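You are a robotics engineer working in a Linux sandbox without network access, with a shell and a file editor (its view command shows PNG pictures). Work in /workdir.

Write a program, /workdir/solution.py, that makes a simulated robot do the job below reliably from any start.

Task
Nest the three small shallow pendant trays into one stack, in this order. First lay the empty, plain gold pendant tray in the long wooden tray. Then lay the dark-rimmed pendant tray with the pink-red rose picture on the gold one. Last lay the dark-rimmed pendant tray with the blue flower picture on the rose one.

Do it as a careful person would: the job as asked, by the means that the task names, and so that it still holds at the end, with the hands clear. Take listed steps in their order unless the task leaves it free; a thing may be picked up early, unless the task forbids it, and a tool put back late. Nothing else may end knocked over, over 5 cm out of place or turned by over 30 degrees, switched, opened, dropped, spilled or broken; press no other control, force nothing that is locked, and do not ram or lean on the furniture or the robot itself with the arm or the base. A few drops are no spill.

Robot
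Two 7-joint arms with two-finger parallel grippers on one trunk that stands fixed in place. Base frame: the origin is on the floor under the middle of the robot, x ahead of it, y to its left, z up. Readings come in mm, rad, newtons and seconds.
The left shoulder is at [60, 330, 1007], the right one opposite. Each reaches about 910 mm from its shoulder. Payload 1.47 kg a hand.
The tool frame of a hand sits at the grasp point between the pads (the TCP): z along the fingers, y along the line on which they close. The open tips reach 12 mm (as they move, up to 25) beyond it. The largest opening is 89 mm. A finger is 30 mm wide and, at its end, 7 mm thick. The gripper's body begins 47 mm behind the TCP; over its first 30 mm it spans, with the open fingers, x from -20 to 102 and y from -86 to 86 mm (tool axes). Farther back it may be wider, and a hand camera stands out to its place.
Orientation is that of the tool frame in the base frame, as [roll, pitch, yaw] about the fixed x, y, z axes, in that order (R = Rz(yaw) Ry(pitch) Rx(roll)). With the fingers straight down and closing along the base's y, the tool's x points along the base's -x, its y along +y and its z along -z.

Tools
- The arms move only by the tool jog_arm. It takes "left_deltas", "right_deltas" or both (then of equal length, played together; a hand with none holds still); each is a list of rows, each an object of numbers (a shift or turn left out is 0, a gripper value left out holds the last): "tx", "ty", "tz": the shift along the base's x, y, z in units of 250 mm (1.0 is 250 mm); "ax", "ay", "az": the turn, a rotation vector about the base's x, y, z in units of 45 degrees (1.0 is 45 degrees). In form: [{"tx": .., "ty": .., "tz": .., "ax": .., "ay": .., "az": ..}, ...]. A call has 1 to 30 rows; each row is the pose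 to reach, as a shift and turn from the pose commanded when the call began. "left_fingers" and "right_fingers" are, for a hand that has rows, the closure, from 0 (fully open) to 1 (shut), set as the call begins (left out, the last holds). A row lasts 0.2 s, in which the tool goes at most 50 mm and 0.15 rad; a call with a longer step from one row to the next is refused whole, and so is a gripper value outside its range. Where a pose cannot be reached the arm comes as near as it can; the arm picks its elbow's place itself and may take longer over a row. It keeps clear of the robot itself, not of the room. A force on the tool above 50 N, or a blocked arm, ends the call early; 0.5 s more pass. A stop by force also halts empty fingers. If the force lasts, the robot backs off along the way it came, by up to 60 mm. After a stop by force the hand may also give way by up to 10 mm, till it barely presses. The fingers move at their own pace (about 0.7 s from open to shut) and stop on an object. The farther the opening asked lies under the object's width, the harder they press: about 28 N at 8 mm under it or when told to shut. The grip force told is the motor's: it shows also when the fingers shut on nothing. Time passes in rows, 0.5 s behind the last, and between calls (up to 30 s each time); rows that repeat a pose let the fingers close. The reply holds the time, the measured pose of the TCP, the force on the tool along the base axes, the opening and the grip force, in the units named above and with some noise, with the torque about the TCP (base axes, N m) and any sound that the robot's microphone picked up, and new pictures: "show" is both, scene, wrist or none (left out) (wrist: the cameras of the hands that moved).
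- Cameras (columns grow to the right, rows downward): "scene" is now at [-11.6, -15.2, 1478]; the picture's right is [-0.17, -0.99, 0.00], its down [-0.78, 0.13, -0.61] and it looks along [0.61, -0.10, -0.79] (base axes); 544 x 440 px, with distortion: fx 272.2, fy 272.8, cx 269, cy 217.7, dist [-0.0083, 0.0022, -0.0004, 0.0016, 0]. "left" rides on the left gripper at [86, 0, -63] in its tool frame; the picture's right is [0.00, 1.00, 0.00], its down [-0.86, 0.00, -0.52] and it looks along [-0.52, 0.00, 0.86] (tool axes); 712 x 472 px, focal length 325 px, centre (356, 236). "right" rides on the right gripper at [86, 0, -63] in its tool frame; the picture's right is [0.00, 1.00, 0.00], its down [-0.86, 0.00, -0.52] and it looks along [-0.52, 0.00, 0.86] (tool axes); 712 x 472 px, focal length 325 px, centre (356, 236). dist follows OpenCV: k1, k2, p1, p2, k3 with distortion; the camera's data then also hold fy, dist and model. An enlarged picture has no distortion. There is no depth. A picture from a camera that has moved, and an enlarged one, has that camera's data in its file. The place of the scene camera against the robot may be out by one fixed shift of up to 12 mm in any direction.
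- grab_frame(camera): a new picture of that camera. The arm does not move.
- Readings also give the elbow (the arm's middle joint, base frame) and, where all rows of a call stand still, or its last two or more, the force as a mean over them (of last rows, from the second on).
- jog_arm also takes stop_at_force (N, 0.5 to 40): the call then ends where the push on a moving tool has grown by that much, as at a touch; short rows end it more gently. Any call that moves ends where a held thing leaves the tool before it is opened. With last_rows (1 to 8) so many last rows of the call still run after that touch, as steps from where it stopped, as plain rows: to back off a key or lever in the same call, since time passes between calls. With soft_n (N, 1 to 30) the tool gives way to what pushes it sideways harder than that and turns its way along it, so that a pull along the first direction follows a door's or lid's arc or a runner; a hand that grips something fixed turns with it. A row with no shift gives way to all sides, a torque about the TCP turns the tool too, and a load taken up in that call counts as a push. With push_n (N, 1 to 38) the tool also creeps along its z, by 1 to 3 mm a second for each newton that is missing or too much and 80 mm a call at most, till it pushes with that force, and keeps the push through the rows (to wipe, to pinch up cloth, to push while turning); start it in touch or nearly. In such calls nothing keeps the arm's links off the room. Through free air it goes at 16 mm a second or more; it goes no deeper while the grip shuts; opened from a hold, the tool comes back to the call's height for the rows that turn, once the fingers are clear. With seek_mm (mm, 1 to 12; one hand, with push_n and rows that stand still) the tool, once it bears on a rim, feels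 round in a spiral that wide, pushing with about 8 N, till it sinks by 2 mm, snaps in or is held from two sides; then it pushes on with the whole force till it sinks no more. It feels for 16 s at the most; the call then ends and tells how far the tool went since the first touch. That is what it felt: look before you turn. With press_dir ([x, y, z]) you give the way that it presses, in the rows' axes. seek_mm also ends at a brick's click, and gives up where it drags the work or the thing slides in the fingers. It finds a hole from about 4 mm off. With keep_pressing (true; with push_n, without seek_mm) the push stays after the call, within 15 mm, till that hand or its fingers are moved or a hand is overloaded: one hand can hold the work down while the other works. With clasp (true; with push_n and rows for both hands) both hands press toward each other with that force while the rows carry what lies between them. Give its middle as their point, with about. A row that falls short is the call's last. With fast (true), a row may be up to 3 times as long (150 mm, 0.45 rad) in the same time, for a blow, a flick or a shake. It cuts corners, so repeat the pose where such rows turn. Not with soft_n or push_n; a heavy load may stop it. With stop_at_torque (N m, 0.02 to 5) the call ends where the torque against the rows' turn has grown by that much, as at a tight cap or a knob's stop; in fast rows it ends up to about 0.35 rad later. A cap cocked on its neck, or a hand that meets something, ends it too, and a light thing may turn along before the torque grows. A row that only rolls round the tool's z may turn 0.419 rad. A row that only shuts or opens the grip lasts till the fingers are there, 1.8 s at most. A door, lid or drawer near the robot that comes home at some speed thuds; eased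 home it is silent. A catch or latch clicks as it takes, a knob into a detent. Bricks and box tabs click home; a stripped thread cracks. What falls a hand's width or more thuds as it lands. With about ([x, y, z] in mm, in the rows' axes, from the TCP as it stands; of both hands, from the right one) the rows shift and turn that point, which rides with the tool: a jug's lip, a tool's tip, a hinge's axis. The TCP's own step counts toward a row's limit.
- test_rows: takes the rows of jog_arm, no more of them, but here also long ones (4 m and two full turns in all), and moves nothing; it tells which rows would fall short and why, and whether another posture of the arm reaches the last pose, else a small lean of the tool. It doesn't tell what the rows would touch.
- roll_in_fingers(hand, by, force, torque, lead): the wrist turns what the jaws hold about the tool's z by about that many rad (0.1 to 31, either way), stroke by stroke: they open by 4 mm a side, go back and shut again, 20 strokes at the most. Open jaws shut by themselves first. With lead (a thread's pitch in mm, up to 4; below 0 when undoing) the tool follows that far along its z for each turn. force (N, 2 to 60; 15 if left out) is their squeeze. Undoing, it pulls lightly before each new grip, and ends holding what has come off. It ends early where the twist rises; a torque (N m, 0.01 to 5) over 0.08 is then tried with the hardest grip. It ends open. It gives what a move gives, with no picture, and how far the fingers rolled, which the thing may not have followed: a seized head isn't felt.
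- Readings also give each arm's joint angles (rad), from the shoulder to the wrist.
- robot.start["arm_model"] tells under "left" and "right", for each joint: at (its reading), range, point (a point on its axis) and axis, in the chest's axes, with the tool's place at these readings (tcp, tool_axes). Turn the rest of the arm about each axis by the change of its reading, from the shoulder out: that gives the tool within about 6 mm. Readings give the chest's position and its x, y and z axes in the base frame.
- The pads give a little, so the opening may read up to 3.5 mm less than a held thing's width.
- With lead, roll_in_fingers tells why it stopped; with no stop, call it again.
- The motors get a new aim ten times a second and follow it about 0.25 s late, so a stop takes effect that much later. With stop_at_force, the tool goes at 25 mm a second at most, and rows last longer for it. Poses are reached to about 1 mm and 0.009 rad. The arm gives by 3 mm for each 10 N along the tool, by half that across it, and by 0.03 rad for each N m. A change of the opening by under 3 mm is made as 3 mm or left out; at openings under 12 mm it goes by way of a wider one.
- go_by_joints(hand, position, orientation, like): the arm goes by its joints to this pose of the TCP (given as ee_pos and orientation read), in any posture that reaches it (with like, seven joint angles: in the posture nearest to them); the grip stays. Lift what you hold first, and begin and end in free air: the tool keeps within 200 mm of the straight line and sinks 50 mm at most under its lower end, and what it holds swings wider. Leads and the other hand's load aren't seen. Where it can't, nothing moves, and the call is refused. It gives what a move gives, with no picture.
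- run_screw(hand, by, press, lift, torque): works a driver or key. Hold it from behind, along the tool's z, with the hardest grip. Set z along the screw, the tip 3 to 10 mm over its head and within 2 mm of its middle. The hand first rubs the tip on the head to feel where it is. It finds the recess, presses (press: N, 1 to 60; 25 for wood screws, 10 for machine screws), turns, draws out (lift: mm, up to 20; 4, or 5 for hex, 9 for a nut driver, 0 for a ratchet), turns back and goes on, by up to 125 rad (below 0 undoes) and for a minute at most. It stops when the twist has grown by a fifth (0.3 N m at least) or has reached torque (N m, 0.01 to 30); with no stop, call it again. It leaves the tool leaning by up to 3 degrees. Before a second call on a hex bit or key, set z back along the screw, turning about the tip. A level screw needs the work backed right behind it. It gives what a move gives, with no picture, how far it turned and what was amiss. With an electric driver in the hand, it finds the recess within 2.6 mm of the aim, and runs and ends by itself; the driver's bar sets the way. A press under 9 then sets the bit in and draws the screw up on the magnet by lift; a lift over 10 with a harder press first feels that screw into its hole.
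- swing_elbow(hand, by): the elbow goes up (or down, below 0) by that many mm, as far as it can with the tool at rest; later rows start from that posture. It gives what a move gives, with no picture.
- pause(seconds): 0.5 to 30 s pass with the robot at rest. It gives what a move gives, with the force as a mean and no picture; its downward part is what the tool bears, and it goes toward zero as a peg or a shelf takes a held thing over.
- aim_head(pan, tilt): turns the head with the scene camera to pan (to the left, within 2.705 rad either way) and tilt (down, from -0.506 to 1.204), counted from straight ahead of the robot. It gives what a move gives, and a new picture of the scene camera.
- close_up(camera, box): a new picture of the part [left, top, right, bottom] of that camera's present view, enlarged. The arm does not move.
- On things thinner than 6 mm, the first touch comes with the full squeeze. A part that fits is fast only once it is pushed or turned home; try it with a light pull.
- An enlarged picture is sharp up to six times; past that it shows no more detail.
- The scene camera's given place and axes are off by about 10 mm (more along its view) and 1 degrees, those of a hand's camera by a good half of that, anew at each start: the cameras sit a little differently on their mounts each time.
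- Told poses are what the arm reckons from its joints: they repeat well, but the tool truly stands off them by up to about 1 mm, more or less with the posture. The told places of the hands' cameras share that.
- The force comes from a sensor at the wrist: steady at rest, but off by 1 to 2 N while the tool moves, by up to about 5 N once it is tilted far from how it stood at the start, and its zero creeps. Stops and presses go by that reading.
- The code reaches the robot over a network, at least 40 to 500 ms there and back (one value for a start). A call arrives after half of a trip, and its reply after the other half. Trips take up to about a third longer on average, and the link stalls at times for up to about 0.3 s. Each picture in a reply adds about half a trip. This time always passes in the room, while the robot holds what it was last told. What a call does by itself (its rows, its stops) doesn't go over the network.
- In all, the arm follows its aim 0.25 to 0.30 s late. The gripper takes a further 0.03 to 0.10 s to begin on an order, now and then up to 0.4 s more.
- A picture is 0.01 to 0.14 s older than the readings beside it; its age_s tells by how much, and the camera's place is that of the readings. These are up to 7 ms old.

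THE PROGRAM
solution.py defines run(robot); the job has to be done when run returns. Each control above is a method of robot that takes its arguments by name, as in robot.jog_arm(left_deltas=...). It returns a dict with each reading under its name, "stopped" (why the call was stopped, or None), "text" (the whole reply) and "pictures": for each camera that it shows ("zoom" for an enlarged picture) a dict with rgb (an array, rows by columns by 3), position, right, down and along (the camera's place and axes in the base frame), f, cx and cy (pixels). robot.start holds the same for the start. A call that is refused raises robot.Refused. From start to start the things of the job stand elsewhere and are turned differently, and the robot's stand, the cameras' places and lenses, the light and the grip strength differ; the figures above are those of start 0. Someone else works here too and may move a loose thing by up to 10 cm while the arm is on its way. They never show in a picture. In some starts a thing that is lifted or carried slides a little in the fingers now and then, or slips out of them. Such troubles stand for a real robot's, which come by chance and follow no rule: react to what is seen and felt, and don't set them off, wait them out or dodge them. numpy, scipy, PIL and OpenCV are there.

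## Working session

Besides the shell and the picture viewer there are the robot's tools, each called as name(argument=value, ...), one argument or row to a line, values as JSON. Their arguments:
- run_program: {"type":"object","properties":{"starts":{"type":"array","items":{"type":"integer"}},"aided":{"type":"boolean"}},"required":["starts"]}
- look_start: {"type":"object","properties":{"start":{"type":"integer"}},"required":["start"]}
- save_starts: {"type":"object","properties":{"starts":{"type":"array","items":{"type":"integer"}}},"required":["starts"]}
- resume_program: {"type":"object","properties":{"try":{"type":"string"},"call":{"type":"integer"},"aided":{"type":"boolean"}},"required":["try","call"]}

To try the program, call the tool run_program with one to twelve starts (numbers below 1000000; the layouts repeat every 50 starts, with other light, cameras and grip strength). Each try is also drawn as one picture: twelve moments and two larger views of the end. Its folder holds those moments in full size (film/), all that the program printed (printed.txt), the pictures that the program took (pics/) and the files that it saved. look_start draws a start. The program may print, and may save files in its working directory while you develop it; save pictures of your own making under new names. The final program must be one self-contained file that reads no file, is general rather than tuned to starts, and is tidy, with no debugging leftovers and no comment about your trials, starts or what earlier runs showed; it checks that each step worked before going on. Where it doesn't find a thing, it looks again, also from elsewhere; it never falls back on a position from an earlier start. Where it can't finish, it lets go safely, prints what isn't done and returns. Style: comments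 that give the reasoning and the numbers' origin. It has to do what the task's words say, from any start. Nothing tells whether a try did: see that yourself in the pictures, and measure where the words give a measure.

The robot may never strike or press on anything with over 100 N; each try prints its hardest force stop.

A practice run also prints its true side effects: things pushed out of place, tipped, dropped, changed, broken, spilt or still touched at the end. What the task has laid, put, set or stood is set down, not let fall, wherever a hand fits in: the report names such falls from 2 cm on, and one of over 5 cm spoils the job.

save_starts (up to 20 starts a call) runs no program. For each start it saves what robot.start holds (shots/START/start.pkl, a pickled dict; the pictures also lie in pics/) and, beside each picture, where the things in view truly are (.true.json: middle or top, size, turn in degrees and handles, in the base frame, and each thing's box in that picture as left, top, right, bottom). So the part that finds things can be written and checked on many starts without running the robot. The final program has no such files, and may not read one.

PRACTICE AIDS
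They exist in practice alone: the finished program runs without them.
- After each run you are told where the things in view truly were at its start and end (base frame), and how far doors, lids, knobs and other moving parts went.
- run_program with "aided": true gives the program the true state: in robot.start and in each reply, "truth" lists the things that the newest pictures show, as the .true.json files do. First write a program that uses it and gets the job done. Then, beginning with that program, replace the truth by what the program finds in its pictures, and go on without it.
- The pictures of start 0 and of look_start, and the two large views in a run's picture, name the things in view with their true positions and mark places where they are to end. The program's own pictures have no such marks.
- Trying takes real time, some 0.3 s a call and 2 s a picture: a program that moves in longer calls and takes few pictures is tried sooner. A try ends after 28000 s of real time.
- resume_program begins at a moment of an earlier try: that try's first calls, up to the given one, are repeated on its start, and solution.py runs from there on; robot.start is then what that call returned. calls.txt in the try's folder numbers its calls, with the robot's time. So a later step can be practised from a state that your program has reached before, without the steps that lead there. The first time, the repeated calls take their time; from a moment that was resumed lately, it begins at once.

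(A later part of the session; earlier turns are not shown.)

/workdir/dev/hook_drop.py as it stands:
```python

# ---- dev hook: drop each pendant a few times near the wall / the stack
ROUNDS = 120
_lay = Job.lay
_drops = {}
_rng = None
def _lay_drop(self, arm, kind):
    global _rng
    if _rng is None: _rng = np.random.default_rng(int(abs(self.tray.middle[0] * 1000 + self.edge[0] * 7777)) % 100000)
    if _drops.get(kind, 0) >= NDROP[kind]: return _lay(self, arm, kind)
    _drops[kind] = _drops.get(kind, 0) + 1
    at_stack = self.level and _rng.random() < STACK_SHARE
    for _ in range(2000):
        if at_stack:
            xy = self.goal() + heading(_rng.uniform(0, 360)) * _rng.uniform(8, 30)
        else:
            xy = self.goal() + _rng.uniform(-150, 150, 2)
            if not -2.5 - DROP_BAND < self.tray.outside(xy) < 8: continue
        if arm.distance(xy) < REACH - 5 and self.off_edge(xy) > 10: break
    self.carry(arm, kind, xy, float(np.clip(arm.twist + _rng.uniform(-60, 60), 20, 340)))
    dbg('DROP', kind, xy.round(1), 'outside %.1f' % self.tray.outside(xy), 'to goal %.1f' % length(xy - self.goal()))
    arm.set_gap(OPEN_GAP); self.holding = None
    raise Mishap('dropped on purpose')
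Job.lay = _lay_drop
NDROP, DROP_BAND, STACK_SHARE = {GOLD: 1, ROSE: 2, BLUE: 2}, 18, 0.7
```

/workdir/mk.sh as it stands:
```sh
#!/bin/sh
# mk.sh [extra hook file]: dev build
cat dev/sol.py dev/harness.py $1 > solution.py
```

run_program(
  starts=[20,70,120,170,220,270,320,370],
  aided=true,
)

```text
start 20: the program ran to its end; ended at 362 s after 231 calls; force stops 0; side effects: none; picture: runs/035_start20/film.png
truly, at the start (base frame, mm): empty pendant tray middle [677.0, -106.0, 761.0], turned 136.0 degrees; work tray top [779.0, -18.0, 764.0], turned -89.0 degrees; rose pendant middle [595.0, 65.0, 761.0], turned -58.0 degrees; bluebell pendant middle [829.0, -192.0, 761.0], turned -176.0 degrees; wooden work tray middle [779.0, -18.0, 767.0], turned -89.0 degrees; flat glue brush middle [908.0, -285.0, 764.0], turned 73.0 degrees
truly, at the end (base frame, mm): empty pendant tray middle [769.0, -74.0, 765.0], turned 175.0 degrees; work tray top [779.0, -12.0, 764.0], turned -89.0 degrees; rose pendant middle [769.0, -74.0, 768.0], turned 171.0 degrees; bluebell pendant middle [767.0, -71.0, 771.0], turned 146.0 degrees
truly, parts that move: punch drawer slides from 0 (shut) to 135 (open) mm: 0 at the start, 0 to 0 on the way, 0 at the end; heat tool switch slides from 0 (shut) to 10 (open) mm: 0 at the start, 0 to 0 on the way, 0 at the end
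Looking again: dropped on purpose
Looking again: stopped in row 16 (right hand): the force on the tool changed by as much as was asked; the commanded pose now lies on the row's line, as far along as the tool got
The three pendant trays are nested in the wooden tray.

start 70: the program ran to its end; ended at 298 s after 173 calls; force stops 0; side effects: none; picture: runs/035_start70/film.png
truly, at the start (base frame, mm): empty pendant tray middle [677.0, -106.0, 761.0], turned 136.0 degrees; work tray top [779.0, -18.0, 764.0], turned -89.0 degrees; rose pendant middle [595.0, 65.0, 761.0], turned -58.0 degrees; bluebell pendant middle [829.0, -192.0, 761.0], turned -176.0 degrees
truly, at the end (base frame, mm): empty pendant tray middle [770.0, -82.0, 765.0], turned -175.0 degrees; work tray top [779.0, -18.0, 764.0], turned -89.0 degrees; rose pendant middle [771.0, -81.0, 768.0], turned 179.0 degrees; bluebell pendant middle [771.0, -74.0, 771.0], turned -10.0 degrees
truly, parts that move: heat tool switch slides from 0 (shut) to 10 (open) mm: 0 at the start, 0 to 0 on the way, 0 at the end
Looking again: dropped on purpose
The three pendant trays are nested in the wooden tray.

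start 120: the program ran to its end; ended at 378 s after 217 calls; force stops 0; side effects: none; picture: runs/035_start120/film.png
truly, at the start (base frame, mm): empty pendant tray middle [677.0, -106.0, 761.0], turned 136.0 degrees; work tray top [779.0, -18.0, 764.0], turned -89.0 degrees; rose pendant middle [595.0, 65.0, 761.0], turned -58.0 degrees; bluebell pendant middle [829.0, -192.0, 761.0], turned -176.0 degrees; flat glue brush middle [908.0, -285.0, 764.0], turned 73.0 degrees; wooden work tray middle [779.0, -18.0, 767.0], turned -89.0 degrees; felt-faced presser middle [980.0, -335.0, 792.0], turned -90.0 degrees
truly, at the end (base frame, mm): empty pendant tray middle [772.0, -84.0, 765.0], turned -177.0 degrees; work tray top [779.0, -18.0, 764.0], turned -89.0 degrees; rose pendant middle [773.0, -84.0, 768.0], turned 172.0 degrees; bluebell pendant middle [774.0, -75.0, 771.0], turned -31.0 degrees
truly, parts that move: heat tool switch slides from 0 (shut) to 10 (open) mm: 0 at the start, 0 to 0 on the way, 0 at the end
Looking again: dropped on purpose
The three pendant trays are nested in the wooden tray.

start 170: the program ran to its end; ended at 266 s after 178 calls; force stops 0; side effects: none; picture: runs/035_start170/film.png
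truly, at the start (base frame, mm): empty pendant tray middle [677.0, -106.0, 761.0], turned 136.0 degrees; work tray top [779.0, -18.0, 764.0], turned -89.0 degrees; rose pendant middle [595.0, 65.0, 761.0], turned -58.0 degrees; bluebell pendant middle [829.0, -192.0, 761.0], turned -176.0 degrees
truly, at the end (base frame, mm): empty pendant tray middle [770.0, -81.0, 765.0], turned -176.0 degrees; work tray top [779.0, -17.0, 764.0], turned -89.0 degrees; rose pendant middle [770.0, -81.0, 768.0], turned 179.0 degrees; bluebell pendant middle [769.0, -73.0, 771.0], turned 11.0 degrees
truly, parts that move: heat tool switch slides from 0 (shut) to 10 (open) mm: 0 at the start, 0 to 0 on the way, 0 at the end
Looking again: dropped on purpose
Looking again: the gold pendant is not where it was seen
The three pendant trays are nested in the wooden tray.

start 220: the program ran to its end; ended at 226 s after 163 calls; force stops 0; side effects: none; picture: runs/035_start220/film.png
truly, at the start (base frame, mm): empty pendant tray middle [677.0, -106.0, 761.0], turned 136.0 degrees; work tray top [779.0, -18.0, 764.0], turned -89.0 degrees; rose pendant middle [595.0, 65.0, 761.0], turned -58.0 degrees; bluebell pendant middle [829.0, -192.0, 761.0], turned -176.0 degrees; wooden work tray middle [779.0, -18.0, 767.0], turned -89.0 degrees
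truly, at the end (base frame, mm): empty pendant tray middle [770.0, -82.0, 765.0], turned 163.0 degrees; work tray top [779.0, -18.0, 764.0], turned -89.0 degrees; rose pendant middle [770.0, -82.0, 768.0], turned 173.0 degrees; bluebell pendant middle [772.0, -74.0, 771.0], turned -10.0 degrees
truly, parts that move: heat tool switch slides from 0 (shut) to 10 (open) mm: 0 at the start, 0 to 0 on the way, 0 at the end
Looking again: dropped on purpose
The three pendant trays are nested in the wooden tray.

start 270: the program ran to its end; ended at 247 s after 165 calls; force stops 0; side effects: none; picture: runs/035_start270/film.png
truly, at the start (base frame, mm): empty pendant tray middle [677.0, -106.0, 761.0], turned 136.0 degrees; work tray top [779.0, -18.0, 764.0], turned -89.0 degrees; rose pendant middle [595.0, 65.0, 761.0], turned -58.0 degrees; bluebell pendant middle [829.0, -192.0, 761.0], turned -176.0 degrees; wooden work tray middle [779.0, -18.0, 767.0], turned -89.0 degrees; flat glue brush middle [908.0, -285.0, 764.0], turned 73.0 degrees; navy backing disc middle [912.0, -91.0, 761.0], turned -90.0 degrees; felt-faced presser middle [980.0, -335.0, 792.0], turned -90.0 degrees
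truly, at the end (base frame, mm): empty pendant tray middle [772.0, -84.0, 765.0], turned 165.0 degrees; work tray top [779.0, -18.0, 764.0], turned -89.0 degrees; rose pendant middle [772.0, -84.0, 768.0], turned 172.0 degrees; bluebell pendant middle [774.0, -76.0, 771.0], turned -10.0 degrees
truly, parts that move: heat tool switch slides from 0 (shut) to 10 (open) mm: 0 at the start, 0 to 0 on the way, 0 at the end
Looking again: dropped on purpose
The three pendant trays are nested in the wooden tray.

start 320: the program ran to its end; ended at 267 s after 164 calls; force stops 0; side effects: none; picture: runs/035_start320/film.png
truly, at the start (base frame, mm): empty pendant tray middle [677.0, -106.0, 761.0], turned 136.0 degrees; work tray top [779.0, -18.0, 764.0], turned -89.0 degrees; rose pendant middle [595.0, 65.0, 761.0], turned -58.0 degrees; bluebell pendant middle [829.0, -192.0, 761.0], turned -176.0 degrees; wooden work tray middle [779.0, -18.0, 767.0], turned -89.0 degrees
truly, at the end (base frame, mm): empty pendant tray middle [772.0, -101.0, 765.0], turned -180.0 degrees; work tray top [779.0, -18.0, 764.0], turned -89.0 degrees; rose pendant middle [771.0, -101.0, 768.0], turned 167.0 degrees; bluebell pendant middle [774.0, -101.0, 771.0], turned -156.0 degrees
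truly, parts that move: heat tool switch slides from 0 (shut) to 10 (open) mm: 0 at the start, 0 to 0 on the way, 0 at the end
Looking again: dropped on purpose
The three pendant trays are nested in the wooden tray.

start 370: the program ran to its end; ended at 272 s after 181 calls; force stops 0; side effects: none; picture: runs/035_start370/film.png
truly, at the start (base frame, mm): empty pendant tray middle [677.0, -106.0, 761.0], turned 136.0 degrees; work tray top [779.0, -18.0, 764.0], turned -89.0 degrees; rose pendant middle [595.0, 65.0, 761.0], turned -58.0 degrees; bluebell pendant middle [829.0, -192.0, 761.0], turned -176.0 degrees; wooden work tray middle [779.0, -18.0, 767.0], turned -89.0 degrees
truly, at the end (base frame, mm): empty pendant tray middle [770.0, -83.0, 765.0], turned 162.0 degrees; work tray top [779.0, -18.0, 764.0], turned -89.0 degrees; rose pendant middle [771.0, -82.0, 768.0], turned 173.0 degrees; bluebell pendant middle [772.0, -75.0, 771.0], turned -33.0 degrees
truly, parts that move: heat tool switch slides from 0 (shut) to 10 (open) mm: 0 at the start, 0 to 0 on the way, 0 at the end; punch drawer slides from 0 (shut) to 135 (open) mm: 0 at the start, 0 to 0 on the way, 0 at the end
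Looking again: dropped on purpose
The three pendant trays are nested in the wooden tray.
```

```bash
cd /workdir && python b2.py 035_start20 035_start120 035_start370 | cut -c1-130; grep -h 'plan_grip' runs/035_*/debug.txt | grep -v '\[ *-\?0\. *-\?0\.\]' | sed 's/.*Disc//' | cut -c1-140; ./mk.sh dev/hook_drop.py
```

```text
===== 035_start20
 surve
 calib calib#36 r e 651,-20 t0 z763 e229 T779,-18,-89 pick_0 td0.4 lay low770,-76 td3.2
#54 r e 770,-76 t0 z767 e266 T779,-18,-89 laid=True
#62 r r 592,65 t0 z763 e32 T779,-18,-89 pick_0 td0.5 DROP
#79 r r 770,-57 t9 z773 e14 T779,-18,-89 nudge h767.5 !"stopped in row 16 right han
#88 r r 770,-58 t10 z773 e14 T779,-18,-89 nudge h767.5
#102 r r 767,-44 t1 z767 e11 T779,-18,-89 slide >751,-20 td0.9
#116 r r 750,-18 t0 z767 e11 T779,-18,-89 pick_0 td0.5 low680,-30 td4.7
#136 r r 667,-30 t0 z763 e15 T779,-12,-89 pick_0 td0.4 lay low770,-70 td2.0
#158 r r 770,-67 t0 z770 e261 T779,-12,-89 laid=True
#166 r b 830,-186 t0 z763 e274 T779,-12,-89 slide >734,-210 td0.5
#184 r b 783,-197 t0 z763 e275 T779,-12,-89 slide >735,-213 td0.7
#198 r b 734,-213 t0 z763 e275 T779,-12,-89 pick_0 td0.5 lay low770,-67 td1.9
#220 r b 770,-66 t0 z773 e236 T779,-12,-89 laid=True
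===== 035_start120
 surve
 calib#24 r e 681,-102 t0 z763 e226 T779,-18,-89 pick_0 td0.2 lay low772,-78 td3.1
#42 r e 772,-80 t0 z767 e273 T779,-18,-89 laid=True
#50 r r 593,64 t0 z763 e32 T779,-18,-89 pick_0 td0.1 DROP
#67 r r 772,-49 t5 z770 e12 T779,-18,-89 pick_0 low680,-40 td3.2
#91 r r 672,-51 t0 z763 e17 T779,-18,-89 pick_0 td-0.1 lay low772,-81 td1.8
#114 r r 774,-80 t0 z770 e262 T779,-18,-89 laid=True
#122 r b 830,-188 t0 z763 e274 T779,-18,-89 slide >734,-212 td-0.4
#137 r b 736,-212 t0 z763 e274 T779,-18,-89 pick_0 td-0.0 lay low772,-80 td1.8
#159 r b 773,-79 t0 z773 e235 T779,-18,-89 oh6.3 laid=False pick_2 low680,-70 td3.5
#184 r b 671,-79 t0 z763 e238 T779,-18,-89 pick_0 td-0.0 lay low772,-81 td1.2
#206 r b 774,-78 t0 z773 e59 T779,-18,-89 laid=True
===== 035_start370
 surve
 calib#24 r e 681,-104 t0 z763 e226 T779,-18,-89 pick_0 td0.2 lay low771,-79 td3.0
#42 r e 772,-81 t0 z767 e252 T779,-18,-89 laid=True
#50 r r 593,62 t0 z763 e32 T779,-18,-89 pick_0 td-0.0 lay low771,-81 td1.3
#73 r r 772,-80 t0 z770 e263 T779,-18,-89 laid=True
#81 r b 831,-188 t0 z763 e274 T779,-18,-89 slide >735,-212 td0.3
#96 r b 738,-211 t0 z763 e274 T779,-18,-89 pick_0 td0.0 DROP
#113 r b 772,-30 t0 z767 e289 T779,-18,-89 turn td0.7
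#128 r b 773,-29 t1 z767 e215 T779,-18,-89 pick_0 td-0.0 low680,-30 td3.3
#146 r b 669,-40 t0 z763 e218 T779,-18,-89 pick_0 td-0.1 lay low770,-80 td1.5
#170 r b 771,-78 t0 z773 e57 T779,-18,-89 laid=True
([771.9 -49.4 768.2] tilt 5.7 eye 16.0), False, 2) -> ([780.  -39.2], 30.0, [-10.  -12.5], 45.0, 764.0) 
([ 830.4 -187.8  762.8] tilt 0.3 eye 268.0), False, 2) -> None 
([ 830.4 -187.8  762.8] tilt 0.0 eye None), False, 2) -> None 
([773.4 -79.1 772.7] tilt 0.3 eye 232.0), True, 2) -> ([783.4 -70.9], 20.0, [-12.4 -10.2], 45.0, 764.0) 
([744.4 -85.4 771.8] tilt 19.7 eye 220.0), False, 2) -> ([757.4 -85.5], 340.0, [-8.  0.], 57.0, 764.0) 
([ 828.7 -187.6  763.3] tilt 0.1 eye 268.0), False, 2) -> None 
([ 828.7 -187.6  763.3] tilt 0.0 eye None), False, 2) -> None 
([770.1 -57.1 768.5] tilt 9.5 eye 8.0), False, 2) -> None 
([769.7 -57.7 768.5] tilt 10.7 eye 12.0), False, 5) -> None 
([767.1 -43.8 765.9] tilt 1.5 eye 12.0), False, 2) -> None 
([750.  -17.8 765.9] tilt 0.9 eye 12.0), False, 2) -> ([763.  -16.8], 340.0, [-16.   -1.2], 45.0, 764.0) 
([ 830.  -185.5  762.2] tilt 0.3 eye 268.0), False, 2) -> None 
([ 830.  -185.5  762.2] tilt 0.0 eye None), False, 2) -> None 
([ 782.7 -196.9  762.2] tilt 0.8 eye 276.0), False, 2) -> None 
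([ 782.7 -196.9  762.2] tilt 0.0 eye None), False, 2) -> None 
([769.  -43.6 767.5] tilt 1.1 eye 236.0), False, 2) -> ([778.7 -34.9], 20.0, [-11.9 -10.7], 45.0, 764.0) 
([ 829.3 -190.3  762.4] tilt 0.5 eye 268.0), False, 2) -> None 
([ 829.3 -190.3  762.4] tilt 0.0 eye None), False, 2) -> None 
([ 830.5 -187.4  762.3] tilt 0.3 eye 268.0), False, 2) -> None 
([ 830.5 -187.4  762.3] tilt 0.0 eye None), False, 2) -> None 
([ 769.  -101.2  769.6] tilt 0.3 eye 20.0), True, 2) -> ([779.3 -93.2], 20.0, [-9.5 -7.4], 45.0, 764.0) 
([ 830.3 -186.   762.9] tilt 0.2 eye 272.0), False, 2) -> None 
([ 830.3 -186.   762.9] tilt 0.0 eye None), False, 2) -> None 
([ 830.6 -188.   762.2] tilt 0.4 eye 272.0), False, 2) -> None 
([ 830.6 -188.   762.2] tilt 0.0 eye None), False, 2) -> None 
([772.5 -30.  766.7] tilt 0.2 eye 288.0), False, 2) -> None 
([772.5 -30.  766.7] tilt 0.0 eye None), False, 2) -> ([782.8 -22. ], 195.0, [-12.6  -9.8], 45.0, 764.0) 
([773.2 -28.7 766.2] tilt 1.5 eye 216.0), False, 2) -> ([784.1 -21.6], 190.0, [-13.4  -8.7], 45.0, 764.0) 
([715.4 -92.9 770.5] tilt 34.7 eye 244.0), False, 2) -> None 
([707.4 -94.5 765.3] tilt 0.5 eye 236.0), False, 2) -> None 
([ 828.9 -189.1  762.3] tilt 0.4 eye 268.0), False, 2) -> None 
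([ 828.9 -189.1  762.3] tilt 0.0 eye None), False, 2) -> None 
```

run_program(
  starts=[153,71,73,74,76,77,78,81,264,420],
  aided=true,
)

```text
start 153: the program ran to its end; ended at 570 s after 445 calls; force stops 0; side effects: none; picture: runs/036_start153/film.png
truly, at the start (base frame, mm): empty pendant tray middle [740.0, -309.0, 761.0], turned -172.0 degrees; work tray top [680.0, -72.0, 764.0], turned -84.0 degrees; rose pendant middle [716.0, 113.0, 761.0], turned 93.0 degrees; bluebell pendant middle [538.0, -422.0, 761.0], turned -72.0 degrees; wooden work tray middle [680.0, -72.0, 767.0], turned -84.0 degrees
truly, at the end (base frame, mm): empty pendant tray middle [697.0, -73.0, 765.0], turned -176.0 degrees; work tray top [694.0, -70.0, 764.0], turned -79.0 degrees; rose pendant middle [695.0, -68.0, 768.0], turned 44.0 degrees; bluebell pendant middle [698.0, -67.0, 771.0], turned 6.0 degrees; kraft price tag middle [802.0, 710.0, 760.0], turned -90.0 degrees
truly, parts that move: heat tool switch slides from 0 (shut) to 10 (open) mm: 0 at the start, 0 to 0 on the way, 0 at the end; punch lever turns from -18 (shut) to 8 (open) degrees: -18 at the start, -18 to -18 on the way, -18 at the end; punch drawer slides from 0 (shut) to 135 (open) mm: 0 at the start, 0 to 0 on the way, 0 at the end; punch ram slides from -18 (shut) to 8 (open) mm: -17.6 at the start, -17.6 to -17.6 on the way, -17.6 at the end
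Looking again: dropped on purpose
Looking again: dropped on purpose
Looking again: dropped on purpose
Looking again: the rose pendant is not in the fingers
Looking again: the blue flower pendant is not in the fingers
Looking again: the blue flower pendant is not in the fingers
Looking again: the blue flower pendant is not in the fingers
Looking again: the blue flower pendant is not in the fingers
Looking again: the rose pendant does not lie as it was laid
Looking again: the blue flower pendant is not in the fingers
The three pendant trays are nested in the wooden tray.

start 71: the program ran to its end; ended at 421 s after 309 calls; force stops 0; side effects: none; picture: runs/036_start71/film.png
truly, at the start (base frame, mm): empty pendant tray middle [708.0, -245.0, 761.0], turned 102.0 degrees; work tray top [640.0, 46.0, 764.0], turned -31.0 degrees; rose pendant middle [551.0, 382.0, 761.0], turned -101.0 degrees; bluebell pendant middle [648.0, -113.0, 761.0], turned -65.0 degrees; wooden work tray middle [640.0, 46.0, 767.0], turned -31.0 degrees
truly, at the end (base frame, mm): empty pendant tray middle [645.0, 41.0, 765.0], turned -144.0 degrees; work tray top [641.0, 43.0, 764.0], turned -31.0 degrees; rose pendant middle [647.0, 43.0, 768.0], turned -124.0 degrees; bluebell pendant middle [642.0, 48.0, 771.0], turned 39.0 degrees; kraft price tag middle [802.0, 760.0, 760.0], turned -90.0 degrees
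truly, parts that move: heat tool switch slides from 0 (shut) to 10 (open) mm: 0 at the start, 0 to 0 on the way, 0 at the end; punch drawer slides from 0 (shut) to 135 (open) mm: 0 at the start, 0 to 0 on the way, 0 at the end; punch lever turns from -18 (shut) to 8 (open) degrees: -18 at the start, -18 to -18 on the way, -18 at the end; punch ram slides from -18 (shut) to 8 (open) mm: -17.6 at the start, -17.6 to -17.6 on the way, -17.6 at the end
Looking again: dropped on purpose
Looking again: dropped on purpose
Looking again: dropped on purpose
Looking again: dropped on purpose
Looking again: dropped on purpose
The three pendant trays are nested in the wooden tray.

start 73: the program ran to its end; ended at 628 s after 392 calls; force stops 0; side effects: none; picture: runs/036_start73/film.png
truly, at the start (base frame, mm): empty pendant tray middle [618.0, -385.0, 761.0], turned -87.0 degrees; work tray top [721.0, 168.0, 764.0], turned -106.0 degrees; rose pendant middle [558.0, 404.0, 761.0], turned 24.0 degrees; bluebell pendant middle [636.0, -116.0, 761.0], turned 87.0 degrees; wooden work tray middle [721.0, 168.0, 767.0], turned -106.0 degrees
truly, at the end (base frame, mm): empty pendant tray middle [723.0, 170.0, 765.0], turned -34.0 degrees; work tray top [719.0, 167.0, 764.0], turned -107.0 degrees; rose pendant middle [722.0, 171.0, 768.0], turned 5.0 degrees; bluebell pendant middle [722.0, 162.0, 771.0], turned 172.0 degrees; kraft price tag middle [802.0, 710.0, 760.0], turned -90.0 degrees
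truly, parts that move: heat tool switch slides from 0 (shut) to 10 (open) mm: 0 at the start, 0 to 0 on the way, 0 at the end; punch lever turns from -18 (shut) to 8 (open) degrees: -18 at the start, -18 to -18 on the way, -18 at the end; punch ram slides from -18 (shut) to 8 (open) mm: -17.6 at the start, -17.6 to -17.6 on the way, -17.6 at the end; punch drawer slides from 0 (shut) to 135 (open) mm: 0 at the start, 0 to 0 on the way, 0 at the end
Looking again: the gold pendant is not in the fingers
Looking again: the gold pendant is not in the fingers
Looking again: the gold pendant is not in the fingers
Looking again: dropped on purpose
Looking again: the rose pendant is not in the fingers
Looking again: dropped on purpose
Looking again: dropped on purpose
The three pendant trays are nested in the wooden tray.

start 74: the program ran to its end; ended at 629 s after 407 calls; force stops 0; side effects: none; picture: runs/036_start74/film.png
truly, at the start (base frame, mm): empty pendant tray middle [493.0, -372.0, 761.0], turned 97.0 degrees; work tray top [646.0, 44.0, 764.0], turned -59.0 degrees; rose pendant middle [490.0, 253.0, 761.0], turned -27.0 degrees; bluebell pendant middle [559.0, -347.0, 761.0], turned -74.0 degrees; wooden work tray middle [646.0, 44.0, 767.0], turned -59.0 degrees; flat glue brush middle [808.0, -285.0, 764.0], turned 73.0 degrees; ochre-inked charm middle [811.0, 47.0, 764.0], turned -52.0 degrees
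truly, at the end (base frame, mm): empty pendant tray middle [668.0, 36.0, 765.0], turned 50.0 degrees; work tray top [667.0, 31.0, 764.0], turned -63.0 degrees; rose pendant middle [670.0, 37.0, 768.0], turned 12.0 degrees; bluebell pendant middle [670.0, 37.0, 771.0], turned 9.0 degrees; kraft price tag middle [752.0, 710.0, 760.0], turned -90.0 degrees; kraft price tag middle [755.0, 795.0, 760.0], turned -90.0 degrees; heat tool switch middle [830.0, -555.0, 814.0], slid to 0.0 (shut 0.0, open 10.0); plywood round middle [810.0, 590.0, 761.0], turned -50.0 degrees
truly, parts that move: heat tool switch slides from 0 (shut) to 10 (open) mm: 0 at the start, 0 to 0 on the way, 0 at the end; punch drawer slides from 0 (shut) to 135 (open) mm: 0 at the start, 0 to 0 on the way, 0 at the end; punch lever turns from -18 (shut) to 8 (open) degrees: -18 at the start, -18 to -18 on the way, -18 at the end; punch ram slides from -18 (shut) to 8 (open) mm: -17.6 at the start, -17.6 to -17.6 on the way, -17.6 at the end
Looking again: dropped on purpose
Looking again: dropped on purpose
Looking again: the rose pendant is not in the fingers
Looking again: the rose pendant is not in the fingers
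Looking again: the rose pendant is not in the fingers
Looking again: dropped on purpose
Looking again: dropped on purpose
Looking again: the blue flower pendant is not in the fingers
The three pendant trays are nested in the wooden tray.

start 76: the program ran to its end; ended at 480 s after 330 calls; force stops 0; side effects: none; picture: runs/036_start76/film.png
truly, at the start (base frame, mm): empty pendant tray middle [656.0, -338.0, 761.0], turned -119.0 degrees; work tray top [627.0, -18.0, 764.0], turned 1.0 degrees; rose pendant middle [636.0, 182.0, 761.0], turned 147.0 degrees; bluebell pendant middle [659.0, -454.0, 761.0], turned -174.0 degrees; wooden work tray middle [627.0, -18.0, 767.0], turned 1.0 degrees; ochre-inked charm middle [861.0, 47.0, 764.0], turned -52.0 degrees; finished flower charm middle [943.0, 121.0, 764.0], turned -62.0 degrees; navy backing disc middle [862.0, -91.0, 761.0], turned -90.0 degrees; ink-stained scrap paper middle [903.0, -35.0, 760.0], its own corners [[830.0, 48.0, 760.0], [829.0, -118.0, 763.0], [975.0, -119.0, 760.0], [976.0, 47.0, 763.0]], 100% lying open; punch drawer middle [882.0, 385.0, 770.0], slid to 0.0 (shut 0.0, open 135.0); punch lever middle [923.0, 385.0, 870.0], turned to -18.0 degrees (shut -18.0, open 8.0); twine loop middle [964.0, 148.0, 761.0]; twine loop middle [970.0, 146.0, 761.0]; flat glue brush middle [858.0, -285.0, 764.0], turned 73.0 degrees; punch ram middle [930.0, 385.0, 834.0], slid to -17.6 (shut -18.0, open 8.0); twine knot middle [983.0, 168.0, 763.0], turned -90.0 degrees
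truly, at the end (base frame, mm): empty pendant tray middle [634.0, -15.0, 765.0], turned -91.0 degrees; work tray top [625.0, -17.0, 764.0], turned 2.0 degrees; rose pendant middle [626.0, -16.0, 768.0], turned 87.0 degrees; bluebell pendant middle [632.0, -18.0, 771.0], turned -108.0 degrees; kraft price tag middle [802.0, 710.0, 760.0], turned -90.0 degrees
truly, parts that move: punch drawer slides from 0 (shut) to 135 (open) mm: 0 at the start, 0 to 0 on the way, 0 at the end; punch lever turns from -18 (shut) to 8 (open) degrees: -18 at the start, -18 to -18 on the way, -18 at the end; punch ram slides from -18 (shut) to 8 (open) mm: -17.6 at the start, -17.6 to -17.6 on the way, -17.6 at the end; heat tool switch slides from 0 (shut) to 10 (open) mm: 0 at the start, 0 to 0 on the way, 0 at the end
Looking again: dropped on purpose
Looking again: the rose pendant is not in the fingers
Looking again: the rose pendant is not in the fingers
Looking again: the rose pendant is not in the fingers
Looking again: the rose pendant is not in the fingers
Looking again: the blue flower pendant is not in the fingers
Looking again: the blue flower pendant is not in the fingers
The three pendant trays are nested in the wooden tray.

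start 77: the program ran to its end; ended at 598 s after 439 calls; force stops 0; side effects: none; picture: runs/036_start77/film.png
truly, at the start (base frame, mm): empty pendant tray middle [670.0, -55.0, 761.0], turned -79.0 degrees; work tray top [704.0, 183.0, 764.0], turned -91.0 degrees; rose pendant middle [576.0, 141.0, 761.0], turned -84.0 degrees; bluebell pendant middle [653.0, -250.0, 761.0], turned -44.0 degrees; wooden work tray middle [704.0, 183.0, 767.0], turned -91.0 degrees
truly, at the end (base frame, mm): empty pendant tray middle [723.0, 146.0, 765.0], turned -8.0 degrees; work tray top [716.0, 157.0, 764.0], turned -88.0 degrees; rose pendant middle [724.0, 145.0, 768.0], turned -5.0 degrees; bluebell pendant middle [721.0, 143.0, 771.0], turned 38.0 degrees; kraft price tag middle [802.0, 710.0, 760.0], turned -90.0 degrees
truly, parts that move: punch lever turns from -18 (shut) to 8 (open) degrees: -18 at the start, -18 to -18 on the way, -18 at the end; punch drawer slides from 0 (shut) to 135 (open) mm: 0 at the start, 0 to 0 on the way, 0 at the end; punch ram slides from -18 (shut) to 8 (open) mm: -17.6 at the start, -17.6 to -17.6 on the way, -17.6 at the end
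Looking again: dropped on purpose
Looking again: dropped on purpose
Looking again: dropped on purpose
Looking again: the blue flower pendant is not in the fingers
Looking again: dropped on purpose
Looking again: dropped on purpose
Looking again: the blue flower pendant is not in the fingers
The three pendant trays are nested in the wooden tray.

start 78: the program ran to its end; ended at 473 s after 359 calls; force stops 0; side effects: none; picture: runs/036_start78/film.png
truly, at the start (base frame, mm): empty pendant tray middle [596.0, -191.0, 761.0], turned -7.0 degrees; work tray top [664.0, 196.0, 764.0], turned -148.0 degrees; rose pendant middle [651.0, 386.0, 761.0], turned -72.0 degrees; bluebell pendant middle [685.0, -127.0, 761.0], turned 103.0 degrees; wooden work tray middle [664.0, 196.0, 767.0], turned -148.0 degrees; flat glue brush middle [858.0, -285.0, 764.0], turned 73.0 degrees; navy backing disc middle [862.0, -91.0, 761.0], turned -90.0 degrees
truly, at the end (base frame, mm): empty pendant tray middle [665.0, 199.0, 765.0], turned -36.0 degrees; work tray top [666.0, 193.0, 764.0], turned -148.0 degrees; rose pendant middle [666.0, 197.0, 768.0], turned -76.0 degrees; bluebell pendant middle [658.0, 193.0, 771.0], turned 124.0 degrees; kraft price tag middle [802.0, 710.0, 760.0], turned -90.0 degrees
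truly, parts that move: punch lever turns from -18 (shut) to 8 (open) degrees: -18 at the start, -18 to -18 on the way, -18 at the end; punch drawer slides from 0 (shut) to 135 (open) mm: 0 at the start, 0 to 0 on the way, 0 at the end; punch ram slides from -18 (shut) to 8 (open) mm: -17.6 at the start, -17.6 to -17.6 on the way, -17.6 at the end
Looking again: dropped on purpose
Looking again: dropped on purpose
Looking again: dropped on purpose
Looking again: dropped on purpose
Looking again: dropped on purpose
The three pendant trays are nested in the wooden tray.

start 81: the program ran to its end; ended at 897 s after 523 calls; force stops 0; side effects: none; picture: runs/036_start81/film.png
truly, at the start (base frame, mm): empty pendant tray middle [612.0, -144.0, 761.0], turned 152.0 degrees; work tray top [689.0, 181.0, 764.0], turned -81.0 degrees; rose pendant middle [554.0, 70.0, 761.0], turned -83.0 degrees; bluebell pendant middle [679.0, -291.0, 761.0], turned -157.0 degrees; wooden work tray middle [689.0, 181.0, 767.0], turned -81.0 degrees; punch drawer middle [882.0, 385.0, 770.0], slid to 0.0 (shut 0.0, open 135.0); ochre-inked charm middle [861.0, 47.0, 764.0], turned -52.0 degrees; punch ram middle [930.0, 385.0, 834.0], slid to -17.6 (shut -18.0, open 8.0); purple patterned card middle [845.0, 495.0, 760.0], turned -87.0 degrees; finished flower charm middle [943.0, 121.0, 764.0], turned -62.0 degrees; circle punch middle [910.0, 385.0, 810.0], turned -90.0 degrees
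truly, at the end (base frame, mm): empty pendant tray middle [702.0, 170.0, 765.0], turned -173.0 degrees; work tray top [704.0, 172.0, 764.0], turned -78.0 degrees; rose pendant middle [700.0, 177.0, 768.0], turned 8.0 degrees; bluebell pendant middle [703.0, 177.0, 771.0], turned -24.0 degrees; kraft price tag middle [802.0, 710.0, 760.0], turned -90.0 degrees
truly, parts that move: punch drawer slides from 0 (shut) to 135 (open) mm: 0 at the start, 0 to 0 on the way, 0 at the end; punch ram slides from -18 (shut) to 8 (open) mm: -17.6 at the start, -17.6 to -17.6 on the way, -17.6 at the end; punch lever turns from -18 (shut) to 8 (open) degrees: -18 at the start, -18 to -18 on the way, -18 at the end
Looking again: dropped on purpose
Looking again: the gold pendant is not in the fingers
Looking again: the gold pendant is not in the fingers
Looking again: the gold pendant is not in the fingers
Looking again: the rose pendant is not in the fingers
Looking again: dropped on purpose
Looking again: the gold pendant does not lie as it was laid
Looking again: the gold pendant is not in the fingers
Looking again: the rose pendant is not in the fingers
Looking again: the blue flower pendant is not in the fingers
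Looking again: the blue flower pendant is not in the fingers
Looking again: dropped on purpose
The three pendant trays are nested in the wooden tray.

start 264: the program ran to its end; ended at 630 s after 428 calls; force stops 0; side effects: none; picture: runs/036_start264/film.png
truly, at the start (base frame, mm): empty pendant tray middle [606.0, -24.0, 761.0], turned 140.0 degrees; work tray top [739.0, 61.0, 764.0], turned -87.0 degrees; rose pendant middle [644.0, 180.0, 761.0], turned 5.0 degrees; bluebell pendant middle [603.0, -195.0, 761.0], turned 19.0 degrees; wooden work tray middle [739.0, 61.0, 767.0], turned -87.0 degrees; ochre-inked charm middle [911.0, 96.0, 764.0], turned -52.0 degrees
truly, at the end (base frame, mm): empty pendant tray middle [735.0, 87.0, 765.0], turned -176.0 degrees; work tray top [746.0, 40.0, 764.0], turned -87.0 degrees; rose pendant middle [736.0, 96.0, 768.0], turned 3.0 degrees; bluebell pendant middle [737.0, 97.0, 771.0], turned -14.0 degrees
truly, parts that move: punch drawer slides from 0 (shut) to 135 (open) mm: 0 at the start, 0 to 0 on the way, 0 at the end; punch lever turns from -18 (shut) to 8 (open) degrees: -18 at the start, -18 to -18 on the way, -18 at the end; punch ram slides from -18 (shut) to 8 (open) mm: -17.6 at the start, -17.6 to -17.6 on the way, -17.6 at the end
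Looking again: dropped on purpose
Looking again: the fingers did not come down beside the pendant
Looking again: dropped on purpose
Looking again: dropped on purpose
Looking again: dropped on purpose
Looking again: dropped on purpose
The three pendant trays are nested in the wooden tray.

start 420: the program ran to its end; ended at 2259 s after 1344 calls; force stops 1, the hardest at 50 N; side effects: none; picture: runs/036_start420/film.png
truly, at the start (base frame, mm): empty pendant tray middle [677.0, -106.0, 761.0], turned 136.0 degrees; work tray top [779.0, -18.0, 764.0], turned -89.0 degrees; rose pendant middle [595.0, 65.0, 761.0], turned -58.0 degrees; bluebell pendant middle [829.0, -192.0, 761.0], turned -176.0 degrees; wooden work tray middle [779.0, -18.0, 767.0], turned -89.0 degrees
truly, at the end (base frame, mm): empty pendant tray middle [776.0, -72.0, 765.0], turned -153.0 degrees; work tray top [782.0, -13.0, 764.0], turned -88.0 degrees; rose pendant middle [774.0, -73.0, 768.0], turned 159.0 degrees; bluebell pendant middle [774.0, -73.0, 771.0], turned 159.0 degrees
truly, parts that move: punch drawer slides from 0 (shut) to 135 (open) mm: 0 at the start, 0 to 0 on the way, 0 at the end; heat tool switch slides from 0 (shut) to 10 (open) mm: 0 at the start, 0 to 0 on the way, 0 at the end
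Looking again: dropped on purpose
Looking again: dropped on purpose
Looking again: dropped on purpose
Looking again: dropped on purpose
Looking again: dropped on purpose
Looking again: the blue flower pendant is not in the fingers
Looking again: stopped in row 16 (right hand): the force on the tool changed by as much as was asked; the commanded pose now lies on the row's line, as far along as the tool got
Looking again: the blue flower pendant is not in the fingers
Looking again: the blue flower pendant is not in the fingers
The three pendant trays are nested in the wooden tray.
```

```bash
cd /workdir && ls && wc -l dev/sol.py && python b2.py 036_start420 | cut -c1-130 | head -150; grep 'passed its limit' runs/036_start420/debug.txt | cut -c1-300
```

```text
b2.py
brief.py
cast.py
cast2.py
cast3.py
chk.py
collect.py
data.py
debug.txt
dev
eye2.py
eyeset.pkl
eyeset.py
lg.py
lib0.py
lib1.py
mk.sh
mont.py
pics
runs
shots
show.sh
simgoal.py
simnudge.py
slips.py
solution.py
start0
stats.py
tab.py
tds.py
tray2.py
tray3.py
trayhand.pkl
trayset.pkl
trayset.py
v
vis0.py
1165 dev/sol.py
===== 036_start420
 surve
 calib#24 r e 681,-102 t0 z763 e226 T779,-18,-89 pick_0 td-0.2 DROP
#40 r e 712,-148 t26 z778 e265 T779,-18,-89 pick_0 low685,-145 td-0.4
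#62 r e 695,-140 t0 z763 e268 T779,-18,-89 pick_0 td-0.3 lay low771,-77 td3.5
#81 r e 772,-72 t1 z767 e299 T779,-18,-89 laid=True
#89 r r 593,64 t0 z763 e32 T779,-18,-89 pick_0 td-0.2 DROP
#106 r r 715,-127 t12 z784 e9 T779,-18,-89 pick_0 low685,-125 td-0.1
#125 r r 699,-123 t0 z763 e10 T779,-18,-89 pick_0 td-0.1 DROP
#141 r r 758,-90 t7 z771 e330 T779,-18,-89 nudge h767.5
#154 r r 759,-98 t5 z770 e332 T779,-18,-89 nudge h764.5
#166 r r 750,-97 t0 z767 e326 T779,-18,-89 slide >774,-117 td-0.9
#180 r r 775,-118 t0 z767 e326 T779,-18,-89 slide >755,-122 td-0.7
#194 r r 754,-123 t0 z767 e326 T779,-18,-89 slide >774,-115 td-0.2
#208 r r 775,-114 t0 z767 e326 T779,-18,-89 slide >755,-122 td-0.5
#222 r r 754,-123 t0 z767 e327 T779,-18,-89 slide >774,-111 td-0.4
#236 r r 773,-111 t0 z767 e328 T779,-18,-89 slide >753,-123 td-0.6
#250 r r 754,-122 t0 z767 e328 T779,-18,-89 slide >770,-110 td-0.5
#264 r r 769,-110 t0 z767 e328 T779,-18,-89 slide >753,-110 td-0.4
#278 r r 754,-110 t0 z767 e328 T779,-18,-89 slide >798,-114 td-0.2
#292 r r 799,-114 t0 z767 e327 T779,-18,-89 slide >755,-110 td-0.1
#306 r r 754,-111 t0 z767 e327 T779,-18,-89 slide >794,-111 td-0.3
#320 r r 793,-112 t0 z767 e326 T779,-18,-89 slide >805,-100 td-0.3
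#334 r r 807,-96 t1 z767 e327 T779,-18,-89 slide >791,-108 td-0.7
#348 r r 791,-110 t1 z767 e326 T779,-18,-89 slide >803,-98 td-0.4
#362 r r 803,-98 t1 z767 e327 T779,-18,-89 slide >787,-110 td-0.1
#376 r r 786,-110 t0 z767 e327 T779,-18,-89 slide >754,-114 td-0.3
#390 r r 754,-114 t0 z767 e328 T779,-18,-89 slide >778,-110 td-0.4
#404 r r 779,-110 t0 z767 e328 T779,-18,-89 slide >755,-110 td-0.5
#418 r r 755,-111 t0 z767 e328 T779,-18,-89 slide >779,-111 td-0.4
#432 r r 780,-111 t0 z767 e327 T779,-18,-89 slide >804,-99 td-0.1
#446 r r 803,-99 t1 z767 e328 T779,-18,-89 slide >811,-83 td0.2
#460 r r 811,-83 t0 z767 e328 T779,-18,-89 slide >811,-67 td-0.4
#474 r r 811,-66 t0 z767 e327 T779,-18,-89 slide >787,-6 td-0.6
#488 r r 791,-10 t1 z767 e328 T779,-18,-89 slide >755,-14 td-0.3
#502 r r 754,-14 t1 z767 e327 T779,-18,-89 pick_0 td-0.3 low680,-30 td1.7
#521 r r 668,-28 t0 z763 e326 T779,-23,-89 pick_0 td-0.1 lay low770,-78 td1.7
#543 r r 771,-77 t0 z770 e245 T779,-23,-89 laid=True
#551 r b 830,-187 t0 z763 e274 T779,-23,-89 slide >734,-211 td-0.4
#566 r b 745,-206 t0 z763 e277 T779,-23,-89 pick_0 td-0.1 DROP
#582 r b 738,-172 t27 z780 e210 T779,-23,-89 pick_0 low735,-200 td4.5
#600 r b 736,-194 t0 z763 e232 T779,-23,-89 pick_0 td-0.0 DROP
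#616 r b 709,-144 t0 z763 e242 T779,-23,-89 pick_0 td-0.1 lay low768,-83 !blue flower is not in finger
#635 r b 749,-96 t12 z774 e285 T779,-23,-89 nudge h770.5
#648 r b 748,-102 t11 z773 e281 T779,-23,-89 nudge h770.5
#662 r b 748,-102 t10 z773 e281 T779,-23,-89 nudge h770.5
#679 r b 748,-102 t10 z773 e280 T779,-23,-89 nudge h770.5
#697 r b 748,-103 t10 z773 e280 T779,-23,-89 nudge h770.5 !"stopped in row 16 right han
#706 r b 748,-103 t10 z773 e280 T779,-23,-89 nudge h770.5
#717 r b 748,-103 t10 z774 e279 T779,-23,-89 nudge h770.5
#733 r b 748,-103 t10 z774 e279 T779,-23,-89 nudge h770.5
#748 r b 747,-104 t10 z773 e278 T779,-23,-89 nudge h770.5
#760 r b 748,-105 t0 z767 e276 T779,-23,-89 slide >772,-125 td-0.9
#774 r b 772,-125 t0 z767 e276 T779,-23,-89 slide >788,-121 td-0.0
#788 r b 789,-122 t0 z767 e275 T779,-23,-89 slide >773,-118 td0.0
#802 r b 771,-118 t0 z767 e275 T779,-23,-89 slide >787,-118 td-0.2
#816 r b 788,-118 t0 z767 e275 T779,-23,-89 slide >772,-118 td0.1
#830 r b 770,-118 t0 z767 e275 T779,-23,-89 slide >754,-130 td-0.4
#844 r b 754,-129 t0 z767 e278 T779,-23,-89 slide >778,-117 td-0.7
#858 r b 777,-117 t0 z767 e279 T779,-23,-89 slide >793,-113 td-0.0
#872 r b 792,-112 t1 z767 e278 T779,-23,-89 turn td0.8
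#886 r b 796,-115 t0 z767 e331 T779,-23,-89 slide >760,-119 td-0.0
#900 r b 759,-118 t0 z767 e331 T779,-23,-89 slide >775,-118 td-0.3
#914 r b 775,-117 t0 z767 e331 T779,-23,-89 slide >755,-129 td-0.2
#928 r b 755,-129 t0 z767 e331 T779,-23,-89 slide >787,-113 td-0.4
#942 r b 789,-112 t0 z767 e331 T779,-23,-89 pick_0 td0.2 low735,-200 !blue flower is not in finger
#962 r b 775,-128 t0 z767 e326 T781,-18,-89 slide >775,-112 td0.2
#976 r b 775,-110 t0 z767 e326 T781,-18,-89 slide >791,-106 td-0.3
#990 r b 792,-105 t1 z767 e326 T781,-18,-89 pick_0 td-0.1 !blue flower is not in finger
#1004 r b 792,-110 t0 z767 e329 T782,-14,-88 slide >776,-110 td-0.1
#1018 r b 775,-109 t1 z767 e328 T782,-14,-89 slide >759,-121 td-0.2
#1032 r b 758,-123 t0 z767 e328 T782,-14,-89 slide >770,-111 td-0.4
#1046 r b 770,-110 t0 z767 e329 T782,-14,-89 slide >798,-102 td-0.3
#1060 r b 799,-102 t0 z767 e328 T782,-14,-88 slide >815,-90 td-0.4
#1074 r b 815,-88 t0 z767 e328 T782,-14,-88 slide >791,-104 td0.1
#1088 r b 791,-104 t1 z767 e328 T782,-14,-88 slide >767,-108 td-0.0
#1102 r b 764,-108 t0 z767 e328 T782,-14,-88 slide >780,-108 td-0.2
#1116 r b 781,-108 t0 z767 e328 T782,-14,-88 slide >765,-108 td-0.3
#1130 r b 762,-108 t1 z767 e328 T782,-14,-88 slide >778,-108 td-0.0
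#1144 r b 779,-108 t0 z767 e327 T782,-14,-88 slide >759,-120 td-0.2
#1158 r b 758,-121 t0 z767 e328 T782,-14,-88 slide >770,-109 td-0.7
#1172 r b 771,-107 t0 z767 e328 T782,-14,-88 slide >759,-119 td-0.2
#1186 r b 758,-120 t0 z767 e328 T782,-14,-88 slide >814,-96 td-0.5
#1200 r b 808,-99 t1 z767 e328 T782,-14,-88 slide >812,-83 td-0.3
#1214 r b 814,-82 t0 z767 e329 T782,-14,-88 slide >814,-66 td0.2
#1228 r b 814,-64 t21 z767 e329 T782,-14,-88 nudge h764.5
#1244 r b 815,-74 t0 z767 e328 T782,-14,-88 slide >811,-18 td-0.2
#1263 r b 813,-22 t0 z767 e327 T782,-14,-88 slide >757,-10 td-1.3
#1277 r b 785,-16 t1 z767 e327 T782,-14,-88 slide >757,-12 td-0.2
#1291 r b 755,-12 t0 z767 e327 T782,-14,-88 pick_0 td-0.3 low685,-40 td0.7
#1311 r b 672,-37 t0 z763 e327 T782,-13,-88 pick_0 td-0.3 lay low775,-71 td1.9
#1333 r b 776,-68 t0 z773 e249 T782,-13,-88 laid=True
      #1002 r t1670 2 [ 803.3 -108.5  770.6] F [0.1, -0.2, 2.4] gap 21.8 q [0.2, 1.2, 0.3, 0.7, -0.5, 1.0, -2.4] stopped in row 2 (right hand): the force on the tool passed its limit at 50 N (t
```

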